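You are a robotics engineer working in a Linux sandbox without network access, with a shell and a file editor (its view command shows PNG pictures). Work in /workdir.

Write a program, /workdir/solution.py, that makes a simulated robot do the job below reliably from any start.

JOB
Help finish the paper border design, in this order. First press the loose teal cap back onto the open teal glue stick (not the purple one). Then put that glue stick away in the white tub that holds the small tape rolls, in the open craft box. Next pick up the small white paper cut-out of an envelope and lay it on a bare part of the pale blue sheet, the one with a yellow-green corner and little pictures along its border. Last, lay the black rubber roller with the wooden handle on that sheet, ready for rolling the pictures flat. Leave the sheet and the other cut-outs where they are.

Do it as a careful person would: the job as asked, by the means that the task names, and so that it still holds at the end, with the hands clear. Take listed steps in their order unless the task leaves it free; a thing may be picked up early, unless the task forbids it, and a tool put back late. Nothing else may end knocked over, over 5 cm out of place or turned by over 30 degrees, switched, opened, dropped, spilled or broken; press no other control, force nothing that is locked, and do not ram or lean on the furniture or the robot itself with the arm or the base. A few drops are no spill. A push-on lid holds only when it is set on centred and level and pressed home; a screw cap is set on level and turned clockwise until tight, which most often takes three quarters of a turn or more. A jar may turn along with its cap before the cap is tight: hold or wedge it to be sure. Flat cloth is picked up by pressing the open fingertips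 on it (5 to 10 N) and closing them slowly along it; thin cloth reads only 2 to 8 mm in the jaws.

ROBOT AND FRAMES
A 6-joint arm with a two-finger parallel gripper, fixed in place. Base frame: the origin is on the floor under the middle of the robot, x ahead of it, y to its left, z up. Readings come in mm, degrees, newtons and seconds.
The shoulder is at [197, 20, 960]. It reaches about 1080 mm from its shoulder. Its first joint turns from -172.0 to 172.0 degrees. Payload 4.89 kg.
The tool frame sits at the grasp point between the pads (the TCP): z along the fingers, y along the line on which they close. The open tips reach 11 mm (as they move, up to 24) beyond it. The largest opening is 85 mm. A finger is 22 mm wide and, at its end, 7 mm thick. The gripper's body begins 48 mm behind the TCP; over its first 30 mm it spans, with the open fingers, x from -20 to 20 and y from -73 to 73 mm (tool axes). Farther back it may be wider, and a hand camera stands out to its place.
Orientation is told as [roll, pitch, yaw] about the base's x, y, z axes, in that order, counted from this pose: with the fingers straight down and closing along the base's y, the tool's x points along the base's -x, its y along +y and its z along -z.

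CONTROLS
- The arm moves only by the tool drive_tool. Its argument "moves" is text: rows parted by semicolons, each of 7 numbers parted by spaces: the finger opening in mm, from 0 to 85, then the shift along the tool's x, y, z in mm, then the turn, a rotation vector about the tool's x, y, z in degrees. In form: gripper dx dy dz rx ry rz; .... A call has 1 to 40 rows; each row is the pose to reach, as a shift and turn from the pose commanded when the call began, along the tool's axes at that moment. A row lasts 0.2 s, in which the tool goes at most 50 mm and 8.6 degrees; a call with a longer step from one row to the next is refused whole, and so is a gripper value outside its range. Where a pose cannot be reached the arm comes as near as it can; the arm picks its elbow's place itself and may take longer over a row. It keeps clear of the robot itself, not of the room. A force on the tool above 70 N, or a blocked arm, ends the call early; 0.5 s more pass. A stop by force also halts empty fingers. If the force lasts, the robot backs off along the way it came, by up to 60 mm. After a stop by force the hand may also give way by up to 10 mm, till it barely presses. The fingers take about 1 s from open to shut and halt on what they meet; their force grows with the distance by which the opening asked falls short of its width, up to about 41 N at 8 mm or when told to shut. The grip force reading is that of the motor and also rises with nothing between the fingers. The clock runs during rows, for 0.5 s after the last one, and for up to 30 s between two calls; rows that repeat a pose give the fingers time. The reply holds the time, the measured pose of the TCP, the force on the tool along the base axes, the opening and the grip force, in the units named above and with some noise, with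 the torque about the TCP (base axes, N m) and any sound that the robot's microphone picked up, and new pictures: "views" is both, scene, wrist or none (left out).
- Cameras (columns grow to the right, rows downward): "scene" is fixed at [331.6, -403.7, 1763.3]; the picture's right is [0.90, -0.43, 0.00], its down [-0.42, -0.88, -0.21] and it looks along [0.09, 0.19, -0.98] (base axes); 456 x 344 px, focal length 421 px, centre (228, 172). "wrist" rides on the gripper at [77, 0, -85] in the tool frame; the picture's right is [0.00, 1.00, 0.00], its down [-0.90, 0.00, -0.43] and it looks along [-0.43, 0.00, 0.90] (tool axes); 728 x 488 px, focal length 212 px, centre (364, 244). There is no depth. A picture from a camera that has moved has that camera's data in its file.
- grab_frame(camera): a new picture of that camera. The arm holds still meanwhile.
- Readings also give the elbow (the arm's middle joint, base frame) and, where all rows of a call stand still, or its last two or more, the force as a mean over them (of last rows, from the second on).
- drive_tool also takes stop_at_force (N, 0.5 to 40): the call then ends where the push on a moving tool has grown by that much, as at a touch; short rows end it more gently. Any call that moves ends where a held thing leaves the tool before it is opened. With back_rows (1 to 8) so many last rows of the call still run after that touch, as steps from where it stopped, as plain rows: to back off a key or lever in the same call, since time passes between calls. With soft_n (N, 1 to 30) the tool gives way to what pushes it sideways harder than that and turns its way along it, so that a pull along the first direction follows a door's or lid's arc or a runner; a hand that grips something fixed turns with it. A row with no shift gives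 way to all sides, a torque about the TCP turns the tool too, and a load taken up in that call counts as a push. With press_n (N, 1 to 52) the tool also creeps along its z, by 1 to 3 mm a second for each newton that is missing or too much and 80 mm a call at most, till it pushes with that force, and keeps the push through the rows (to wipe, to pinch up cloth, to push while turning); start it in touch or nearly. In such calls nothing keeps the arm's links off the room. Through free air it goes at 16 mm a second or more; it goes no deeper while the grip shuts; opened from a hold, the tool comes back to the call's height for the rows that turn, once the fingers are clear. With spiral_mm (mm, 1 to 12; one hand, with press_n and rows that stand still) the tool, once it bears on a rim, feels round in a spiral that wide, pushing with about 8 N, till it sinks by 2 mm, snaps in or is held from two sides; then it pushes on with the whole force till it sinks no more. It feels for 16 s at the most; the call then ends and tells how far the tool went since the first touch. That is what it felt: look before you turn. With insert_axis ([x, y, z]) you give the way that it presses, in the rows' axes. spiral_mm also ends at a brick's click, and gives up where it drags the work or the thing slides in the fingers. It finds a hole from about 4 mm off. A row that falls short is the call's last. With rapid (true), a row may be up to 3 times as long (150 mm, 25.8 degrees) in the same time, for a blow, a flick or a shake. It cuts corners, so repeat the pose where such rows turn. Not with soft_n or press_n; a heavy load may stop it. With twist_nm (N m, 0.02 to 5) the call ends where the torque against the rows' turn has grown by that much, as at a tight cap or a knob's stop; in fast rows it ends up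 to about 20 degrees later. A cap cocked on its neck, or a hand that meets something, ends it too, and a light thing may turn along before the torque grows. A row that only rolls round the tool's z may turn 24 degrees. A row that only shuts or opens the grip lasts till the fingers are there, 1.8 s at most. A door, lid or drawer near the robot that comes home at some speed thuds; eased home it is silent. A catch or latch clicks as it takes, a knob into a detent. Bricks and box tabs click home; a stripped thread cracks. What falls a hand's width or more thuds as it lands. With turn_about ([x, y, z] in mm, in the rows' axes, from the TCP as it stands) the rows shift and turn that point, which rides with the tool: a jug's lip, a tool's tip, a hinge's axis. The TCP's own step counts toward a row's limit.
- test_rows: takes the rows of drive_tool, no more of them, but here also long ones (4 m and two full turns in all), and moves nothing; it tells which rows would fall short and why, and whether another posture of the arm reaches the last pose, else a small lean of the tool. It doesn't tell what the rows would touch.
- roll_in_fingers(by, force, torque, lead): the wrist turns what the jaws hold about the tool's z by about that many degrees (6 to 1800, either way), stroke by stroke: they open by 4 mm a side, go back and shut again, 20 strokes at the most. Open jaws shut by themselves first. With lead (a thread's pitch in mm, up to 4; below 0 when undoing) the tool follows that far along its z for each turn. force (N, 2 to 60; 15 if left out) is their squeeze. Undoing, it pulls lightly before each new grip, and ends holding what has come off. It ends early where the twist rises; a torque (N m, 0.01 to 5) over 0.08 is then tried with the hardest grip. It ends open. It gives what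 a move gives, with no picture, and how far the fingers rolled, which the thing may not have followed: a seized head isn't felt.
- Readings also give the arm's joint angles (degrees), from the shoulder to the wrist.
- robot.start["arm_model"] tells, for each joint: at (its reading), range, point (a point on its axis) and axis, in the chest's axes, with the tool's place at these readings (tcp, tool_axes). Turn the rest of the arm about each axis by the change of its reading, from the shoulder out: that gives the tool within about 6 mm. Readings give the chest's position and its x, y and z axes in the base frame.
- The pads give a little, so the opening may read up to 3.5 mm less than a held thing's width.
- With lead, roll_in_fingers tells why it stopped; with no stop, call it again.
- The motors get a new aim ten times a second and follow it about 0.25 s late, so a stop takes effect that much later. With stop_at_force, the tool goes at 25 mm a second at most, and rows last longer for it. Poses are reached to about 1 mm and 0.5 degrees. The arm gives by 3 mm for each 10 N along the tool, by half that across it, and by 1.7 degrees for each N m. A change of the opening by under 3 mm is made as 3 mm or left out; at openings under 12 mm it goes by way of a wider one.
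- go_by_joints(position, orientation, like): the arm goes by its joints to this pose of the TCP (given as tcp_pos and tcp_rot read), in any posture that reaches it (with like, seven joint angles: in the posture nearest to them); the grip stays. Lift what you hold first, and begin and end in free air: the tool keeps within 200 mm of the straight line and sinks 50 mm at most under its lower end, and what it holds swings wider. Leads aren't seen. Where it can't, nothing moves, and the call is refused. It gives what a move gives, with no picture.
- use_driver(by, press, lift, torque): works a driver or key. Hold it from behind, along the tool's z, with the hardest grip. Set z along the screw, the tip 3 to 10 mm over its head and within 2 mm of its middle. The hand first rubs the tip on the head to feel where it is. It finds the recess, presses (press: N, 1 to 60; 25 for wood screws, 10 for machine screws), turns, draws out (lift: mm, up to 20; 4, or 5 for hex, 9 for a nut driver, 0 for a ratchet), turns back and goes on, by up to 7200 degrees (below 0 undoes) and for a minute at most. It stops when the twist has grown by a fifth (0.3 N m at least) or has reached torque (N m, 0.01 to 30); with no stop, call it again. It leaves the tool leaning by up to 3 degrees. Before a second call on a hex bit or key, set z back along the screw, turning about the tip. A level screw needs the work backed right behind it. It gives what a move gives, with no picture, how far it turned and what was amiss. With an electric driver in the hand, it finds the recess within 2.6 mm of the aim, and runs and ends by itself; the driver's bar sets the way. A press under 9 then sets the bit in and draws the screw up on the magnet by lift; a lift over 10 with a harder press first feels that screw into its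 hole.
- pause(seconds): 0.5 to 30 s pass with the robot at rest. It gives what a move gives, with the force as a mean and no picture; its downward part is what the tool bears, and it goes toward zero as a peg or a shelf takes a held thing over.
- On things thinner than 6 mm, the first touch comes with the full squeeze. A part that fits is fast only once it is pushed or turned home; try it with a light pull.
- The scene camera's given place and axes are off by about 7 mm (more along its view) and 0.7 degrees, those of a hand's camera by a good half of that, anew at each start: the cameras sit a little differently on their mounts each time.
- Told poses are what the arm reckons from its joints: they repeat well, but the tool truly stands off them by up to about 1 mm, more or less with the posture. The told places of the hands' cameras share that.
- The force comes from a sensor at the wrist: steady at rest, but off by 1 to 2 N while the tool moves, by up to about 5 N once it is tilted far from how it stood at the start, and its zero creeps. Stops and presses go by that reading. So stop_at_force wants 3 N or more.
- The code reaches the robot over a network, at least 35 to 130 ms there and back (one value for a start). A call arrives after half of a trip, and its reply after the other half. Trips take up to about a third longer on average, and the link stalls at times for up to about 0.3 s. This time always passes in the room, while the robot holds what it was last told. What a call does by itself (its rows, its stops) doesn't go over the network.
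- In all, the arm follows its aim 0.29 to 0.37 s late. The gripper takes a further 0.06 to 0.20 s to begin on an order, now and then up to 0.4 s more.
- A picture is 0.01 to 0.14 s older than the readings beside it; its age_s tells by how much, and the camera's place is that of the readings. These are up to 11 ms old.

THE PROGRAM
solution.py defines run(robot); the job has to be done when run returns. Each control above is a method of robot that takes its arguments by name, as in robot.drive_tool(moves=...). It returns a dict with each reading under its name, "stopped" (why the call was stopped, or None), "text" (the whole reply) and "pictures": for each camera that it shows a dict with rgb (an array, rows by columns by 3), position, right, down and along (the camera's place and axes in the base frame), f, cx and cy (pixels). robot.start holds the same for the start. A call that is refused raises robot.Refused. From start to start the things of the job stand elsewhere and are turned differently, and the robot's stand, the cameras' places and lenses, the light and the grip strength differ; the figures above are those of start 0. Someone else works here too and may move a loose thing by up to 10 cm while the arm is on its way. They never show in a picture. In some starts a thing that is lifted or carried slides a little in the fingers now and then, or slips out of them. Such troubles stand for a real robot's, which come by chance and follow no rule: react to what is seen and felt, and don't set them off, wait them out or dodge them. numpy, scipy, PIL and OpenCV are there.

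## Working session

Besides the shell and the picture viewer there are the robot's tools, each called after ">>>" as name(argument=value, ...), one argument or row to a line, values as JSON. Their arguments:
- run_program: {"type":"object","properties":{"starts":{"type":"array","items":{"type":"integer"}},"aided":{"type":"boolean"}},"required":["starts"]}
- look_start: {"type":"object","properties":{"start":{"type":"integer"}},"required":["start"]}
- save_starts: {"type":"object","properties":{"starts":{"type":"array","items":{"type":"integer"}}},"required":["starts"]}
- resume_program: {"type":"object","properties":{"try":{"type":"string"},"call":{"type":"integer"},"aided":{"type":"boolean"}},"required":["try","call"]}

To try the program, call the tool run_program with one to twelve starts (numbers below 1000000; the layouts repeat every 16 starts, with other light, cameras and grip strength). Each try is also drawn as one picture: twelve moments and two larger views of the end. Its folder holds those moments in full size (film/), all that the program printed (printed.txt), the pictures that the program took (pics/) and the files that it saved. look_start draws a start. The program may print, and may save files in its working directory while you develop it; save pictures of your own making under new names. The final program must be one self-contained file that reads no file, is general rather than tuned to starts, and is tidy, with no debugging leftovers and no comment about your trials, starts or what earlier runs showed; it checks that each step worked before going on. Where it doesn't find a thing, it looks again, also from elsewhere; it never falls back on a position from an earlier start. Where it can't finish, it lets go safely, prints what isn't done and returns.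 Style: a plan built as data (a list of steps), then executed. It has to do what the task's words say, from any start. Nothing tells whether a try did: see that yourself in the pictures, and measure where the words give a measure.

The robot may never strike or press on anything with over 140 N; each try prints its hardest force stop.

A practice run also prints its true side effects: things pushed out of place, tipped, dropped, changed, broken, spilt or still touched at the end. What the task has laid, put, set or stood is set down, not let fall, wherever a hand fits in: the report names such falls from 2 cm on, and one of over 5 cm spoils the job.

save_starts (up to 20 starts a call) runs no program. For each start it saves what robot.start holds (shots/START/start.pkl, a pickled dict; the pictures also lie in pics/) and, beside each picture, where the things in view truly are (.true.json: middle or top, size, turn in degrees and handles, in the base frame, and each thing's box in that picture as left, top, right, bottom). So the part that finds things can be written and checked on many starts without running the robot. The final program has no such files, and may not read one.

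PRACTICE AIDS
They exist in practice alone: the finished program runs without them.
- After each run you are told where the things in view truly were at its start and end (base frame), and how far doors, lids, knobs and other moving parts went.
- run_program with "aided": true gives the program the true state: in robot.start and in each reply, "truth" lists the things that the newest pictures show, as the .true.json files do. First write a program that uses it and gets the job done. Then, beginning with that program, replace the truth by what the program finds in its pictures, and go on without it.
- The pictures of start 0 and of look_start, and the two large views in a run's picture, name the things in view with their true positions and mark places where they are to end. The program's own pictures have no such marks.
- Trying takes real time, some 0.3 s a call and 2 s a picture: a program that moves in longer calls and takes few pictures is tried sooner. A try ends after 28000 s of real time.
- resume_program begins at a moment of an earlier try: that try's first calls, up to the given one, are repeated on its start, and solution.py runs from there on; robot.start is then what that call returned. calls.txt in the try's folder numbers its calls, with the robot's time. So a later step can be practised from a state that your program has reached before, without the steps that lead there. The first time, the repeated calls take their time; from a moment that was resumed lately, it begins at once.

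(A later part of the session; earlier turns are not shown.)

```bash
cd /workdir && cat src/b_see.py
```

```text
DEBUG=False
# ---------------------------------------------------------------- fitting shapes to pictures

def outline(view, body, count=72):
    """Evenly spaced pixels on the outline of a convex body, and the outward normals there."""
    pixels = view.project(body)
    corners = pixels[cv2.convexHull(pixels.astype(np.float32), returnPoints=False)[:, 0]]
    sides = np.roll(corners, -1, 0) - corners
    lengths = np.linalg.norm(sides, axis=1) + 1e-9
    ends = np.cumsum(lengths)
    along = (np.arange(count) + 0.5) / count * ends[-1]
    side = np.searchsorted(ends, along)
    directions = sides[side] / lengths[side, None]
    return corners[side] + directions * (along - ends[side] + lengths[side])[:, None], directions[:, ::-1] * [1, -1]


def contrast(views, layer, body, reach, ends_only=False):
    """By how much a layer is higher just inside a body's outline than just outside it."""
    steps = []
    for view in views:
        pixels, normals = outline(view, body)
        if ends_only:
            pixels, normals = (part[np.abs(normals[:, 1]) > 0.7] for part in (pixels, normals))
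        inside, outside = pick(getattr(view, layer), [pixels - reach * normals, pixels + reach * normals])
        steps.append(inside - outside)
    return float(np.concatenate(steps).mean()) if steps else 0.0


def climb(score, start, steps, reaches=(3.0, 1.2)):
    """The parameters near `start` with the highest score(parameters, reach), from coarse to fine."""
    best, steps = np.array(start, float), np.array(steps, float)
    for reach in reaches:
        simplex = np.vstack([best, best + np.diag(steps * reach / reaches[0])])
        best = minimize(lambda values: -score(values, reach), best, method='Nelder-Mead',
                        options={'initial_simplex': simplex, 'xatol': 0.03, 'fatol': 1e-4, 'maxfev': 300}).x
    return best


def showing(views, points, most=4):
    """The nearest of the views that show all those points."""
    middle = np.mean(np.atleast_2d(points), 0)
    views = [view for view in views if view.shows(points).all()]
    return sorted(views, key=lambda view: np.linalg.norm(view.position - middle))[:most]


def overlap(views, layer, body, cover=None):
    """Intersection over union of a body's silhouette and a layer, leaving out what `cover` hides."""
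    both = either = 0.0
    for view in views:
        def silhouette(points):
            mask = np.zeros(view.rgb.shape[:2], np.uint8)
            return cv2.fillConvexPoly(mask, np.int32(outline(view, points)[0] * 16), 1, shift=4)
        mask = silhouette(body)
        window = cv2.dilate(mask, disc(8.0 * view.focal / np.linalg.norm(view.position - body.mean(0)))) > 0
        if cover is not None:
            window &= silhouette(cover) == 0
        values = getattr(view, layer)[window]
        both += np.minimum(values, mask[window]).sum()
        either += np.maximum(values, mask[window]).sum()
    return both / max(either, 30.0)


def rectangle(centre, angle, length, width, count=1):
    """Points along the border of a horizontal rectangle, `count` to a side."""
    corners = np.array([[1, 1], [-1, 1], [-1, -1], [1, -1], [1, 1]]) * [length / 2, width / 2]
    border = np.vstack([np.linspace(a, b, count, endpoint=False) for a, b in zip(corners, corners[1:])])
    return centre + border @ [heading(angle), heading(angle + 90)]


def mean_layer(views, layer, points):
    stack = overlay(views, layer, points)
    return np.nansum(stack, 0) / np.maximum(np.isfinite(stack).sum(0), 1)


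# ---------------------------------------------------------------- the things

class Rod(namedtuple('Rod', 'centre axis length')):
    """The cap or the glue stick."""

    @property
    def standing(self):
        return abs(self.axis[2]) > 0.7

    def body(self, radius=CAP_RADIUS):
        return cylinder(self.centre - self.axis * self.length / 2, self.axis, self.length, radius)


Flat = namedtuple('Flat', 'centre angle')
Tub = namedtuple('Tub', 'centre angle rolls')


class Roller(namedtuple('Roller', 'drum angle')):
    """`drum` is the middle of the drum; `angle` is the heading from there to the handle."""

    def spine(self, distance):
        sag = (DRUM_RADIUS - HANDLE_RADIUS) / HANDLE_END
        return self.drum + np.multiply.outer(distance, heading(self.angle) - sag * UP)

    def drum_body(self):
        axle = heading(self.angle + 90)
        return cylinder(self.drum - axle * DRUM_LENGTH / 2, axle, DRUM_LENGTH, DRUM_RADIUS)

    def handle_body(self):
        start, end = self.spine(HANDLE_START), self.spine(HANDLE_END)
        return cylinder(start, (end - start) / np.linalg.norm(end - start), HANDLE_END - HANDLE_START, HANDLE_RADIUS)

    def footprint(self):
        return np.vstack([rectangle(self.spine((CROSSBAR - DRUM_RADIUS) / 2), self.angle,
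                                    CROSSBAR + DRUM_RADIUS, FRAME_WIDTH, 4),
                          rectangle(self.spine((CROSSBAR + HANDLE_END) / 2), self.angle,
                                    HANDLE_END - CROSSBAR, 2 * HANDLE_RADIUS, 6)])


def find_rods(views, grid, z, length, least):
    """Teal cylinders of that length that stand or lie on the plane at z, the best fit first."""
    found = []
    for standing in (True, False):
        level = z + (length / 2 if standing else CAP_RADIUS)

        def rod(values):
            return Rod(at_height(values, level), UP if standing else heading(values[2]), length)

        likely = blur(mean_layer(views, 'teal', grid.points(level)), 7.0 / grid.step)
        for cell in peaks(likely, 25.0 / grid.step, 0.2, 6):
            place = grid.place(cell)
            near = showing(views, at_height(place, level))

            def score(values, reach):
                return contrast(near, 'teal', rod(values).body(), reach)

            starts = [place] if standing else [[*place, angle] for angle in range(0, 180, 15)]
            start = max(starts, key=lambda values: score(values, 3.0))
            best = rod(climb(score, start, [5.0, 5.0, 10.0][:len(start)], (5.0, 2.0)))
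            neck = None
            if standing and length == STICK_SHOULDER:
                neck = cylinder(at_height(best.centre, z + length), UP, STICK_HEIGHT - length, CAP_RADIUS)
            found.append((overlap(near, 'teal', best.body(), neck) * (0.5 + 0.5 * on_wood(near, best.body())), best))
    if DEBUG: print([(round(float(f),2),r.centre[:2].round(),int(r.standing)) for f,r in sorted(found,key=lambda e:-e[0])[:5]])
    return [rod for fit, rod in sorted(found, key=lambda entry: -entry[0]) if fit > least]


def on_wood(views, body):
    """The share of a body's surroundings that has the colour of the table."""
    shares = [0.0]
    for view in views:
        pixels, normals = outline(view, body)
        shares.append((pick(view.coolness, [pixels + 5.0 * normals]) < -0.04).mean())
    return max(shares)


def centre_of_neck(view, guess):
    """The middle of the rings that the open stick's top shows from above; None if there are none."""
    turn = np.radians(np.arange(0, 360, 6))
    spokes = np.stack([np.cos(turn), np.sin(turn), 0 * turn], -1) * np.arange(6.0, 14.5, 0.5)[:, None, None]

    def profile(place):
        return view.sample(view.blue, at_height(place, guess[2]) + spokes)

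    def symmetry(place, _reach=None):
        return float((np.diff(profile(place).mean(1)) ** 2).sum())

    start = max(Grid.around(guess, 8.0, 1.0).points(0.0).reshape(-1, 3)[:, :2], key=symmetry)
    place = climb(lambda values, reach: 100 * symmetry(values), start, [0.5, 0.5], (1.0,))
    slopes = np.diff(profile(place), axis=0)
    round_enough = symmetry(place) > 0.55 * (slopes ** 2).mean(1).sum()
    white = np.median(view.sample(view.pallor, at_height(place, guess[2]) + 0.5 * spokes))
    return at_height(place, guess[2]) if round_enough and 0.75 < white < 1.15 else None


def find_rings(views, grid, z, layer, sign, least, count):
    """Middles of tape rolls: rings on which sign * layer is higher than inside and outside them."""
    plan = blur(sign * mean_layer(views, layer, grid.points(z + ROLL_TOP)), 1.0 / grid.step)
    spokes = []
    for angle in range(0, 360, 15):
        inner, ring, outer = (ndimage.shift(plan, -radius / grid.step * heading(angle)[:2], order=1, mode='nearest')
                              for radius in (ROLL_RADIUS - 12, ROLL_RADIUS - 3, ROLL_RADIUS + 4))
        spokes.append(ring - np.maximum(inner, outer))
    score = blur(np.sort(spokes, 0)[4:14].mean(0), 1.0 / grid.step)
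    return [at_height(grid.place(cell), z + ROLL_TOP) for cell in peaks(score, 36.0 / grid.step, least, count)]


def find_tub(views, near, z):
    """The tub round the tape rolls that lie near that point, or None."""
    rings = find_rings(views, Grid.around(near, 100.0, 1.0), z, 'light', -1.0, 0.03, 5)
    if not rings:
        return None
    grid = Grid.around(rings[0], 130.0, 1.0)
    plan = blur(mean_layer(views, 'light', grid.points(z + TUB_RIM)), 0.7)

    def rims(centres, angle):
        outer, rim, inner = (rectangle(np.zeros(3), angle, TUB_LENGTH - less, TUB_WIDTH - less, 14)
                             for less in (-4.0, 3.0, 10.0))
        outer, rim, inner = (grid.read(plan, centres[:, None] + border) for border in (outer, rim, inner))
        return (np.tanh((rim - inner) / 0.15) + np.tanh((rim - outer) / 0.15)).mean(1)

    play = np.array([TUB_LENGTH, TUB_WIDTH]) / 2 - ROLL_RADIUS + 1.0
    offsets = Grid(-play, play, 1.5).points(0.0).reshape(-1, 3)[:, :2]
    starts = []
    for angle in np.arange(0.0, 180.0, 2.0):
        centres = rings[0] + offsets @ [heading(angle), heading(angle + 90)]
        starts.append([*centres[rims(centres, angle).argmax(), :2], angle])

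    def score(values, _reach=None):
        return rims(at_height(values, 0.0)[None], values[2])[0]

    values = climb(score, max(starts, key=score), [1.0, 1.0, 1.0], (1.0,))
    centre, angle = at_height(values, z + TUB_FLOOR), values[2]
    axes = np.array([heading(angle), heading(angle + 90)])
    rolls = [ring for ring in rings if (np.abs(axes @ (ring - centre)) < play + 3.0).all()]
    if DEBUG: print('   rim',score(values))
    return Tub(centre, angle, rolls) if score(values) > 0.35 else None


def free_spot(tub):
    """The place on the tub's floor that is farthest from its walls and from the rolls."""
    axes = np.array([heading(tub.angle), heading(tub.angle + 90)])
    half = np.array([TUB_LENGTH, TUB_WIDTH]) / 2 - 3.0
    local = Grid(-half, half, 0.5).points(0.0).reshape(-1, 3)[:, :2]
    places = tub.centre + local @ axes
    room = (half - np.abs(local)).min(1)
    for roll in tub.rolls:
        room = np.minimum(room, np.linalg.norm((places - roll)[:, :2], axis=1) - ROLL_RADIUS)
    return places[room.argmax()]


def find_envelope(views, grid, z, on_table=True):
    """A white rectangle of the envelope's size with a red seal in its middle, or None."""
    points = grid.points(z + 0.5)
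    redness = -ranked(overlay(views, 'coolness', points), 0.25, -1.0)
    band = disc(14.0 / grid.step)
    cv2.circle(band, (len(band) // 2,) * 2, int(round(7.0 / grid.step)), 0, -1)
    seal = blur(redness, 1.5 / grid.step) - cv2.dilate(blur(np.abs(redness), 1.5 / grid.step), band)
    best, best_fit = None, 0.0
    for cell in peaks(seal, 12.0 / grid.step, 0.02, 8):
        dot = at_height(grid.place(cell), z + 0.5)
        near = showing(views, dot, 3)

        def border(values, less=0.0):
            return rectangle(at_height(values, dot[2]), values[2], ENVELOPE_LENGTH - less, ENVELOPE_WIDTH - less, 8)

        def score(values, reach):
            return contrast(near, 'blue', border(values), reach)

        values = max(([*dot[:2], angle] for angle in range(0, 180, 6)), key=lambda start: score(start, 2.0))
        if on_table:
            values = climb(score, values, [1.5, 1.5, 4.0], (2.0, 1.2))
        paper = np.abs(grid.read(redness, border(values, 10.0))).max() < 0.16
        inside, outside = (mean_layer(near or views, 'blue', border(values, less)[None]) for less in (7.0, -7.0))
        edge = np.percentile(inside - outside, 25) - 0.05 if on_table else 1.0
        if DEBUG and paper: print('    env',dot.round(),round(float(seal[cell]),2),round(float(edge),2),round(apart(values,dot),1))
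        if near and paper and apart(values, dot) < 4.0 and seal[cell] * edge > best_fit:
            best, best_fit = Flat(at_height(values, z), values[2]), seal[cell] * edge
    return best


def find_roller(views, grid, z, allowed=True):
    """A black drum with a wire frame and a wooden handle on one side, or None."""
    level = z + DRUM_RADIUS
    black = ranked(overlay(views, 'black', grid.points(level)), 0.3, 0.0)
    likely = blur(black, 10.0 / grid.step) - 0.8 * blur(black, 35.0 / grid.step)
    best, best_fit = None, 0.03
    for cell in peaks(likely * allowed, 35.0 / grid.step, 0.15, 8):
        place = at_height(grid.place(cell), level)
        near = showing(views, place, 3)

        def roller(values):
            return Roller(at_height(values, level), values[2])

        def frame(values):
            """How much whiter than its surroundings the crossbar is."""
            across = np.outer(np.linspace(-30.0, 30.0, 15), heading(values[2] + 90))
            lines = roller(values).spine(CROSSBAR + np.array([-5.0, 0.0, 5.0]))[:, None] + across
            before, wire, after = np.mean([view.sample(view.blue, lines) for view in near], 0)
            return float(np.percentile(wire - np.maximum(before, after), 30))

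        def drum(values, reach):
            return contrast(near, 'unred', roller(values).drum_body(), reach)

        def whole(values, reach):
            handle = roller(values).handle_body()
            seen = showing(near, handle)
            on_table = 2 * contrast(seen, 'coolness', handle, reach) + 0.5 * contrast(seen, 'blue', handle, reach)
            return drum(values, reach) + max(frame(values) + on_table, -contrast(seen, 'pallor', handle, reach))

        if not near:
            continue
        start = max(([*place[:2], angle] for angle in range(0, 180, 10)), key=lambda values: drum(values, 4.0))
        start = climb(drum, start, [5.0, 5.0, 8.0], (5.0, 2.0))
        starts = [start + [*heading(start[2])[:2] * shift, turn] for turn in (0, 180) for shift in (-8, -4, 0, 4, 8)]
        values = climb(whole, max(starts, key=lambda values: whole(values, 2.5)), [2.0, 2.0, 4.0], (2.5, 1.5))
        core = rectangle(at_height(values, level), values[2], 12.0, 44.0, 5)
        handle = roller(values).handle_body()
        mark = max(frame(values), -contrast(showing(near, handle), 'pallor', handle, 2.5) - 0.1)
        fit = mark * max(drum(values, 2.5), 0.0) * mean_layer(near, 'dark', core[None]).mean() * 4
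        if DEBUG: print('    rol',values.round(),round(frame(values),2),round(drum(values,2.5),2),round(float(fit),3))
        if fit > best_fit:
            best, best_fit = roller(values), fit
    return best


def find_edge(view, point, normal):
    """A point and the outward heading of the table's edge near a guess of them; None if it is not seen."""
    along, across = np.arange(-70.0, 71.0, 4.0), np.arange(-16.0, 16.1, 0.5)
    points = point + along[:, None, None] * heading(normal + 90) + across[:, None] * heading(normal)
    red, _, blue = (view.sample(channel, points) for channel in view.channels)
    drop = -np.gradient(blur(red - blue, 1.0), axis=1)
    clean = view.shows(points).all(1) & (drop.max(1) > 0.5 * np.median(drop.max(1)))
    along, offset = along[clean], across[drop.argmax(1)][clean]
    if len(along) < 12:
        return None
    line = least_squares(lambda v: v[0] + v[1] * along - offset, [np.median(offset), 0.0], loss='cauchy', f_scale=0.7)
    if np.median(np.abs(line.fun)) > 1.0:
        return None
    return Flat(point + line.x[0] * heading(normal), normal - np.degrees(np.arctan(line.x[1])))


def settle_rod(views, rod, ends_only=False):
    """The standing rod near a guess whose outline fits the pictures best."""
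    def moved(values):
        return rod._replace(centre=at_height(values, rod.centre[2]))

    return moved(climb(lambda values, reach: contrast(views, 'unred', moved(values).body(), reach, ends_only),
                       rod.centre[:2], [2.0, 2.0], (3.0, 1.2)))


def teal_share(view, rod):
    """How much of a rod's middle is teal in a picture."""
    points = rod.centre + 0.45 * (rod.body() - rod.centre)
    return float(view.sample(view.teal, points[None]).mean())


def end_offsets(view, body):
    """By how many pixels the two ends of a held thing lie lower in the picture than those of `body`."""
    pixels, normals = outline(view, body, 160)
    shifts = np.arange(-16.0, 16.1, 0.25)
    offsets = []
    for end in (normals[:, 1] < -0.75, normals[:, 1] > 0.75):
        places = pixels[end] + shifts[:, None, None] * [0.0, 1.0]
        inside, outside = (np.array([pick(channel, places + side * normals[end]) for channel in view.channels])
                           for side in (-1.2, 1.2))
        was_teal = (pick(view.coolness, places - 3.0 * normals[end]) > -0.02).mean(1)
        offsets.append(shifts[(np.linalg.norm(outside - inside, axis=0).mean(1) * was_teal).argmax()])
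    return np.array(offsets)


# ---------------------------------------------------------------- the table

def largest_part(mask):
    labels, count = ndimage.label(mask)
    return labels == 1 + np.argmax(ndimage.sum_labels(mask, labels, np.arange(1, max(count, 1) + 1)))


class Table(namedtuple('Table', 'edge depth sides')):
    """`edge` is a point of the edge that faces the robot, with its outward heading."""

    def beyond(self, points):
        """How far points lie outside that edge."""
        return (np.asarray(points) - self.edge.centre)[..., :2] @ heading(self.edge.angle)[:2]

    def holds(self, points, margin):
        across = (points - self.edge.centre) @ heading(self.edge.angle + 90)
        return ((self.beyond(points) < -margin) & (self.beyond(points) > margin - self.depth)
                & (across > self.sides[0] + margin) & (across < self.sides[1] - margin))


def find_table(views, z):
    grid = Grid.under(views, 2.0)
    warm = ranked(overlay(views, 'warmth', grid.points(z)), 0.4, 0.0) > 0.62
    surface = largest_part(cv2.morphologyEx(np.uint8(warm), cv2.MORPH_OPEN, disc(7)) > 0)
    places = grid.points(z)[surface & (cv2.erode(np.uint8(surface), disc(1), borderValue=0) == 0)]
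    if len(places) < 200:
        raise Trouble('the table is not in view')

    def straight(angle):
        level = places @ heading(angle)
        faces_robot = FIRST_AXIS @ heading(angle)[:2] > level.max() + 100.0
        return faces_robot * np.exp((level - level.max()) / 5.0).sum()

    angle = max(np.arange(0.0, 360.0, 0.25), key=straight)
    level, across = places @ heading(angle), places @ heading(angle + 90)
    return Table(Flat(at_height(level.max() * heading(angle), z), angle), np.ptp(level), (across.min(), across.max()))


class Chart:
    """What a set of views shows on the table: what lies on it and what stands tall on it."""

    def __init__(self, views, table, z):
        self.views, self.z, self.grid = views, z, Grid.under(views, 2.0)
        points = self.grid.points(z)
        self.top, inner = table.holds(points, -6.0), table.holds(points, 8.0)
        # Glare and overexposure only make wood paler, so the least pale view of a spot is the truest.
        self.pallor = ranked(overlay(views, 'pallor', points), 0.0, 2.0)
        unseen = self.pallor > 1.9
        wood = self.pallor < np.percentile(self.pallor[inner & ~unseen], 25) + 0.21
        wood &= ranked(overlay(views, 'black', points), 0.5, 1.0) < 0.5
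        wood &= ranked(overlay(views, 'coolness', points), 0.0, 0.0) < -0.05
        scraps = cv2.morphologyEx(np.minimum(self.pallor, 1.0), cv2.MORPH_TOPHAT, disc(20)) > 0.1
        self.clutter = inner & (cv2.morphologyEx(np.uint8(scraps | ~wood), cv2.MORPH_OPEN, np.ones((2, 2))) > 0)
        foot, head = (ranked(overlay(views, 'deep', self.grid.points(z + up), 70.0), 0.2, 0.0) > 0.5 for up in (15, 60))
        self.tall = inner & (cv2.morphologyEx(np.uint8(foot & head), cv2.MORPH_OPEN, disc(2)) > 0)
        self.tall = cv2.dilate(np.uint8(self.tall), disc(3)) > 0

    def distance(self, mask):
        """Distance of each cell from a mask; negative inside it."""
        outside, inside = (cv2.distanceTransform(np.uint8(part), cv2.DIST_L2, 5) for part in (~mask, mask))
        return np.clip((outside - inside) * self.grid.step, -500.0, 500.0)

    def covered(self, points, margin):
        """The cells within a margin of the convex hull of some points."""
        hull = cv2.convexHull(np.int32(np.round(self.grid.cell(points)[:, ::-1])))
        mask = cv2.fillConvexPoly(np.zeros(self.grid.shape, np.uint8), hull, 1)
        return cv2.dilate(mask, disc(margin / self.grid.step)) > 0

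    def bare_sheet(self):
        """The cells of the bare part of the pale sheet that has a yellow-green corner, or None."""
        points = self.grid.points(self.z)
        detail = []
        for view in self.views:
            plan = view.sample(np.log(view.channels).transpose(1, 2, 0).copy(), points)
            edges = np.abs(blur(plan, 0.8) - blur(plan, 2.5)).max(-1)
            detail.append(np.where(view.shows(points), edges, np.nan))
        plain = ranked(np.array(detail), 0.5, 1.0) < 0.025
        pale = plain & (self.pallor > 0.82) & (self.pallor < 1.25) & self.top
        lime = ranked(overlay(self.views, 'lime', points), 0.5, 0.0) > 0.5
        labels, count = ndimage.label(cv2.morphologyEx(np.uint8(pale), cv2.MORPH_OPEN, disc(9)))
        best, best_fit = None, 0.0
        for part in (labels == label for label in range(1, count + 1)):
            distance = self.distance(part)
            corner = min((lime & (distance < 20.0)).sum(), 150)
            if distance.min() < -45.0 and corner > 30 and -distance.min() * corner > best_fit:
                best, best_fit = part, -distance.min() * corner
        return best
```

```bash
cd /workdir && cat src/c_arm.py src/d_plan.py src/z_dev.py
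```

```text
# ---------------------------------------------------------------- the arm

class Pose(namedtuple('Pose', 'position angles')):
    """A pose of the TCP.  The yaw is not wrapped: it counts how far the wrist has turned."""

    @classmethod
    def placing(cls, offset, target, angles):
        """The pose that puts a point of the tool frame at `target`."""
        return cls(target - tool_axes(angles) @ offset, np.array(angles, float))

    @property
    def axes(self):
        return tool_axes(self.angles)

    def shifted(self, by):
        return Pose(self.position + by, self.angles)

    def outer(self, offsets):
        """Points of the tool frame in the base frame."""
        return self.position + np.asarray(offsets) @ self.axes.T

    def inner(self, points):
        """Points of the base frame in the tool frame."""
        return (points - self.position) @ self.axes


TIPS = np.array([0.0, 0.0, TIP])


def sideways(direction, dip):
    """Angles at which the fingers point along a heading, `dip` below level, one above the other."""
    return np.array([90.0 - dip, 0.0, direction - 90.0])


def wrist_allows(yaw, point):
    return abs(swing(point) - yaw) <= WRIST_RANGE


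class Arm:
    def __init__(self, robot):
        self.robot, self.reply, self.grip = robot, robot.start, WIDE
        self.pose = Pose(np.array(robot.start['tcp_pos'], float), np.array(robot.start['tcp_rot'], float))
        self.shoulder = robot.start['chest position'][2]
        self.mount = np.zeros(6)
        self.ceiling = max(self.pose.position[2], self.shoulder + 90.0)    # a height at which the way is free
        self.heard = ''

    @property
    def opening(self):
        return self.reply['opening']

    def reaches(self, pose):
        fingers = pose.axes[:, 2]
        wrist = pose.position - HAND_LENGTH * fingers
        plane = swing(wrist)
        link = np.cross(fingers, heading(plane + 90))
        joint = wrist - WRIST_LINK * link / np.linalg.norm(link) - at_height(FIRST_AXIS, self.shoulder)
        return np.hypot(joint @ heading(plane), joint[2]) <= STRETCH

    def upright(self, offset, target, yaw):
        """Like Pose.placing with the fingers down; they lean outward only as far as the reach demands."""
        side = np.radians(outward(target) - yaw)
        for lean in np.arange(0.0, 50.0, 1.0):
            pose = Pose.placing(offset, target, [lean * np.sin(side), -lean * np.cos(side), yaw])
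            if self.reaches(pose):
                return pose
        raise Trouble('a place is out of reach')

    def raised(self, pose, z):
        """The pose lifted to at least that height, and drawn in as far as the reach demands."""
        pose = pose.shifted(max(z - pose.position[2], 0.0) * UP)
        for _ in range(60):
            if not self.reaches(pose):
                pose = pose.shifted(-4.0 * heading(outward(pose.position)))
        return pose

    def between(self, poses, step, turn):
        path, last = [], self.pose
        for pose in poses:
            shift, change = pose.position - last.position, pose.angles - last.angles
            count = int(np.ceil(max(np.linalg.norm(shift) / step, np.abs(change).sum() / turn, 1e-6)))
            path += [Pose(last.position + shift * k / count, last.angles + change * k / count)
                     for k in range(1, count + 1)]
            last = pose
        return path

    def rows(self, path, grip):
        turns = Rotation.from_matrix([self.pose.axes.T @ pose.axes for pose in path]).as_rotvec(degrees=True)
        return '; '.join(' '.join(f'{value:.2f}' for value in (grip, *self.pose.inner(pose.position), *turn))
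                         for pose, turn in zip(path, turns))

    def drive(self, moves, **options):
        try:
            self.reply = self.robot.drive_tool(moves=moves, **options)
        except self.robot.Refused as refusal:
            raise Trouble(f'a move was refused: {refusal}') from refusal
        angles = np.array(self.reply['tcp_rot'], float)
        angles[2] = self.pose.angles[2] + wrap(angles[2] - self.pose.angles[2])
        self.pose = Pose(np.array(self.reply['tcp_pos'], float), angles)
        self.heard += str(self.reply.get('heard') or '')
        return self.reply['stopped']

    def follow(self, poses, step=45.0, turn=8.0, grip=None, look=False, **options):
        """Go through poses.  With stop_at_force, tell whether a touch ended the move; other stops are trouble."""
        self.grip = self.grip if grip is None else grip
        path = self.between(poses, step, turn)
        while path:
            turned = [np.abs(pose.angles - self.pose.angles).sum() for pose in path[:37]]
            count = next((k for k, angle in enumerate(turned) if angle > 120.0), len(turned))
            part, path = path[:count], path[count:]
            if 'press_n' in options:
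                part = [Pose(at_height(pose.position, self.pose.position[2]), pose.angles) for pose in part]
            if not path:
                part += part[-1:] * (2 if look else 1)
            views = 'wrist' if look and not path else 'none'
            stop = self.drive(self.rows(part, self.grip), views=views, **options)
            if stop and 'stop_at_force' in options:
                return True
            if stop or np.linalg.norm(self.pose.position - part[-1].position) > 8.0:
                raise Trouble(f'a move ended early: {stop or "out of reach"}')
        return False

    def feel(self, pose, force=4.0, step=5.0):
        """Move slowly; tell whether something was touched on the way."""
        return self.follow([pose], step, stop_at_force=force)

    def jaws(self, *openings, look=False):
        self.grip = openings[-1]
        moves = '; '.join(f'{opening:.1f} 0 0 0 0 0 0' for opening in (*openings, self.grip))
        self.drive(moves, views='wrist' if look else 'none')

    def press(self, force):
        self.drive('; '.join([f'{self.grip:.1f} 0 0 0 0 0 0'] * 5), views='none', press_n=force)

    def lift(self, by, **options):
        self.follow([self.raised(self.pose, self.pose.position[2] + by)], **options)

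    def route(self, pose, over):
        """Poses that lead up to the height `over`, across and down to a pose."""
        return [self.raised(self.pose, over), self.raised(pose, over), pose]

    def travel(self, pose, over=None, **options):
        self.follow(self.route(pose, self.ceiling if over is None else over), **options)

    def can_follow(self, poses):
        path = self.between(poses, 150.0, 40.0)
        try:
            return 'short' not in self.robot.test_rows(moves=self.rows(path, self.grip))['text']
        except self.robot.Refused:
            return False

    @property
    def view(self):
        """The picture of the last move."""
        return View(self.reply, self.mount)

    def look(self, target, distance, yaw, over=None, grip=None):
        """A picture from straight above a point, or as nearly so as the reach allows."""
        pose = self.upright(CAMERA + distance * UP, target, yaw)
        if over is None and apart(pose.position, self.pose.position) < 130.0:
            over = pose.position[2]
        self.travel(pose, over, grip=grip, look=True)
        return self.view
# ---------------------------------------------------------------- planning

OVERHANG = 18.5           # how far the envelope is slid over the table's edge
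FINGER_BACK = 10.0        # how far behind the envelope's middle the sliding fingertips rest


def survey_points(scene, z, parts):
    """Points spread over the part of the table that the scene picture shows within the arm's reach."""
    rgb = np.asarray(scene['rgb'], np.float32)
    excess = blur(rgb[..., 0] - rgb[..., 2], 1.5)
    warm = largest_part(cv2.morphologyEx(np.uint8(excess > 0.6 * np.percentile(excess, 97)), cv2.MORPH_OPEN, disc(4)))
    rows, cols = np.nonzero(cv2.fillConvexPoly(np.zeros(warm.shape, np.uint8),
                                               cv2.convexHull(cv2.findNonZero(np.uint8(warm))), 1))
    flat = np.stack([(cols - scene['cx']) / scene['f'], (rows - scene['cy']) / scene['f'], np.ones(len(rows))], 1)
    rays = flat @ np.array([scene[name] for name in ('right', 'down', 'along')])
    places = np.asarray(scene['position']) + rays * (z - scene['position'][2]) / rays[:, 2:]
    offsets = places[:, :2] - FIRST_AXIS
    radius, bearing = np.linalg.norm(offsets, axis=1), np.degrees(np.arctan2(offsets[:, 1], offsets[:, 0]))
    near = (radius > 300.0) & (radius < 950.0) & (np.abs(bearing) < 100.0)
    low, high = np.percentile(bearing[near], [3, 97])
    points = []
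    for k, middle in enumerate(np.linspace(low + 6.0, high - 10.0, parts)):
        radii = radius[near][np.argsort(np.abs(bearing[near] - middle))[:1500]]
        inner = np.percentile(radii, 3) + 70.0
        pair = [at_height(FIRST_AXIS, z) + r * heading(middle) for r in (min(inner, 640.0), 770.0)]
        points += pair[::-1] if k % 2 else pair
    return points


def hand_room(chart, distance, poses, balls=HAND):
    """The least horizontal gap between the hand, at any of some poses, and what a distance map measures from."""
    return min((chart.grid.read(distance, pose.outer(balls[:, :3])) - balls[:, 3]).min() for pose in poses)


def finger_balls(opening):
    return np.array([[0, side * (opening / 2 + out), z, 14.0] for side in (-1, 1) for out, z in ((4, 10), (22, -20))])


def plan_slide(chart, table, envelope, flat, tall):
    """Poses of the shut fingertips that slide the envelope lengthwise partly over the table's edge.

    `flat` and `tall` are distance maps of what the envelope and what the hand have to keep clear of.
    """
    step = 5.0
    foot = envelope.centre - table.beyond(envelope.centre) * heading(table.edge.angle)
    low = np.minimum(envelope.centre, foot) - 150.0
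    low = envelope.centre - step * np.round((envelope.centre - low) / step)
    grid = Grid(low, np.maximum(envelope.centre, foot) + 150.0, step)
    places, start = grid.points(chart.z), tuple(np.round(grid.cell(envelope.centre)).astype(int))
    aim = OVERHANG - ENVELOPE_LENGTH / 2
    beyond = table.beyond(places)

    def hand(centre, lead, yaw):
        return Pose.placing(TIPS, centre - FINGER_BACK * heading(lead), [0.0, 0.0, yaw])

    def toll(lead, yaw):
        border = rectangle(np.zeros(3), lead, ENVELOPE_LENGTH, ENVELOPE_WIDTH, 4)
        gap = chart.grid.read(flat, places[:, :, None] + border).min(-1)
        balls = hand(np.zeros(3), lead, yaw).outer(HAND[:, :3])
        room = (chart.grid.read(tall, places[:, :, None] + balls) - HAND[:, 3]).min(-1)
        return (1.0 + 40.0 * np.exp(-np.maximum(gap, -6.0) / 4.0) + 300.0 * np.exp(-np.maximum(room, -12.0) / 4.0)
                + 1e4 * (beyond > max(aim + step, table.beyond(envelope.centre) + step)))

    best = (np.inf, None)
    for lead, side in itertools.product((envelope.angle, envelope.angle + 180.0), (-90.0, 90.0)):
        turn = wrap(table.edge.angle - lead)
        yaw = swing(foot) + wrap(lead + turn + side - swing(foot)) - turn
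        if abs(turn) > 125.0 or not (wrist_allows(yaw, envelope.centre) and wrist_allows(yaw + turn, foot)):
            continue
        turns = np.linspace(0.0, turn, 2 + int(abs(turn) / 10.0))
        tolls = np.array([toll(lead + angle, yaw + angle) for angle in turns])
        cost, cells = cheapest_way(tolls, (0, *start), np.abs(beyond - aim) <= step / 2)
        if cost < best[0]:
            way = np.column_stack([grid.place(cells[:, 1:]), turns[cells[:, 0]]])
            way[-1, :2] += (aim - table.beyond(at_height(way[-1], 0.0))) * heading(table.edge.angle)[:2]
            way = ndimage.uniform_filter1d(np.pad(way, ((2, 2), (0, 0)), 'edge'), 5, axis=0, mode='nearest')
            way = np.vstack([way[:-1:2], way[-1:]])
            best = (cost, [hand(at_height(row, chart.z), lead + row[2], yaw + row[2]) for row in way])
    if best[1] is None:
        raise Trouble('there is no way to slide the envelope to the edge')
    return best[1]


def cheapest_way(tolls, start, goals):
    """The cheapest chain of cells (layer, row, column) from `start` to a goal cell of the last layer."""
    index = np.arange(tolls.size).reshape(tolls.shape)
    sources, targets, weights = [], [], []
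    for move in ((1, 0, 0), (0, 1, 0), (0, 0, 1), (0, 1, 1), (0, 1, -1)):
        here, there = (tuple(slice(max(sign * d, 0), size + min(sign * d, 0)) for d, size in zip(move, tolls.shape))
                       for sign in (-1, 1))
        sources.append(index[here].ravel())
        targets.append(index[there].ravel())
        weights.append(np.linalg.norm(move) * (tolls[here] + tolls[there]).ravel() / 2)
    graph = coo_matrix((np.concatenate(weights), (np.concatenate(sources), np.concatenate(targets))),
                       (tolls.size, tolls.size))
    costs, before = dijkstra(graph.tocsr(), False, index[start], return_predecessors=True)
    ends = index[-1][goals]
    chain = [ends[(costs[ends] + 10.0 * tolls.ravel()[ends]).argmin()]]
    while before[chain[-1]] >= 0:
        chain.append(before[chain[-1]])
    return costs[chain[0]], np.column_stack(np.unravel_index(chain[::-1], tolls.shape))


def roller_places(chart, room, tall):
    """Ways to lay the roller on the bare sheet: the rollers, their footprints and the room round each."""
    cells = chart.grid.points(chart.z + DRUM_RADIUS)[::2, ::2][room[::2, ::2] > 15.0]
    rollers, prints, gaps = [], [], []
    for angle in range(0, 360, 10):
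        shape = Roller(np.zeros(3), angle)
        footprints = cells[:, None] + shape.footprint()
        gap = chart.grid.read(room, footprints).min(1)
        gap = np.minimum(gap, chart.grid.read(tall, cells + shape.spine(HANDLE_START + 13.0)) - 110.0)
        for k in np.argsort(-gap)[:60]:
            rollers.append(Roller(cells[k], angle))
            prints.append(footprints[k])
            gaps.append(gap[k])
    return rollers, np.array(prints), np.array(gaps)


def gaps_beside(prints, gaps, spot):
    """The room round each roller when the envelope lies at that spot."""
    reach = np.hypot(ENVELOPE_LENGTH, ENVELOPE_WIDTH) / 2
    return np.minimum(gaps, np.linalg.norm((prints - spot)[..., :2], axis=-1).min(1) - reach)
# ---- development wrapper: records calls and replies for offline replay
import pickle, traceback, inspect
class _Rec:
    def __init__(s,r): s.r=r; s.start=r.start; s.Refused=r.Refused; s.log=[('start',{},r.start,'')]
    def __getattr__(s,n):
        def f(**k):
            who='<'.join(x.function for x in inspect.stack(0)[2:9] if x.function not in('drive','follow','attempt','run','_run','<listcomp>','travel','<module>'))
            try: r=getattr(s.r,n)(**k)
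            except s.r.Refused as e: s.log.append((n,k,str(e),who)); raise
            s.log.append((n,k,r,who)); return r
        return f
_run=run
def run(robot):
    rec=_Rec(robot)
    try: (DEV_RUN if 'DEV_RUN' in globals() else _run)(rec)
    except Exception: print(traceback.format_exc()[-900:])
    finally: pickle.dump(rec.log,open('log.pkl','wb'))
```

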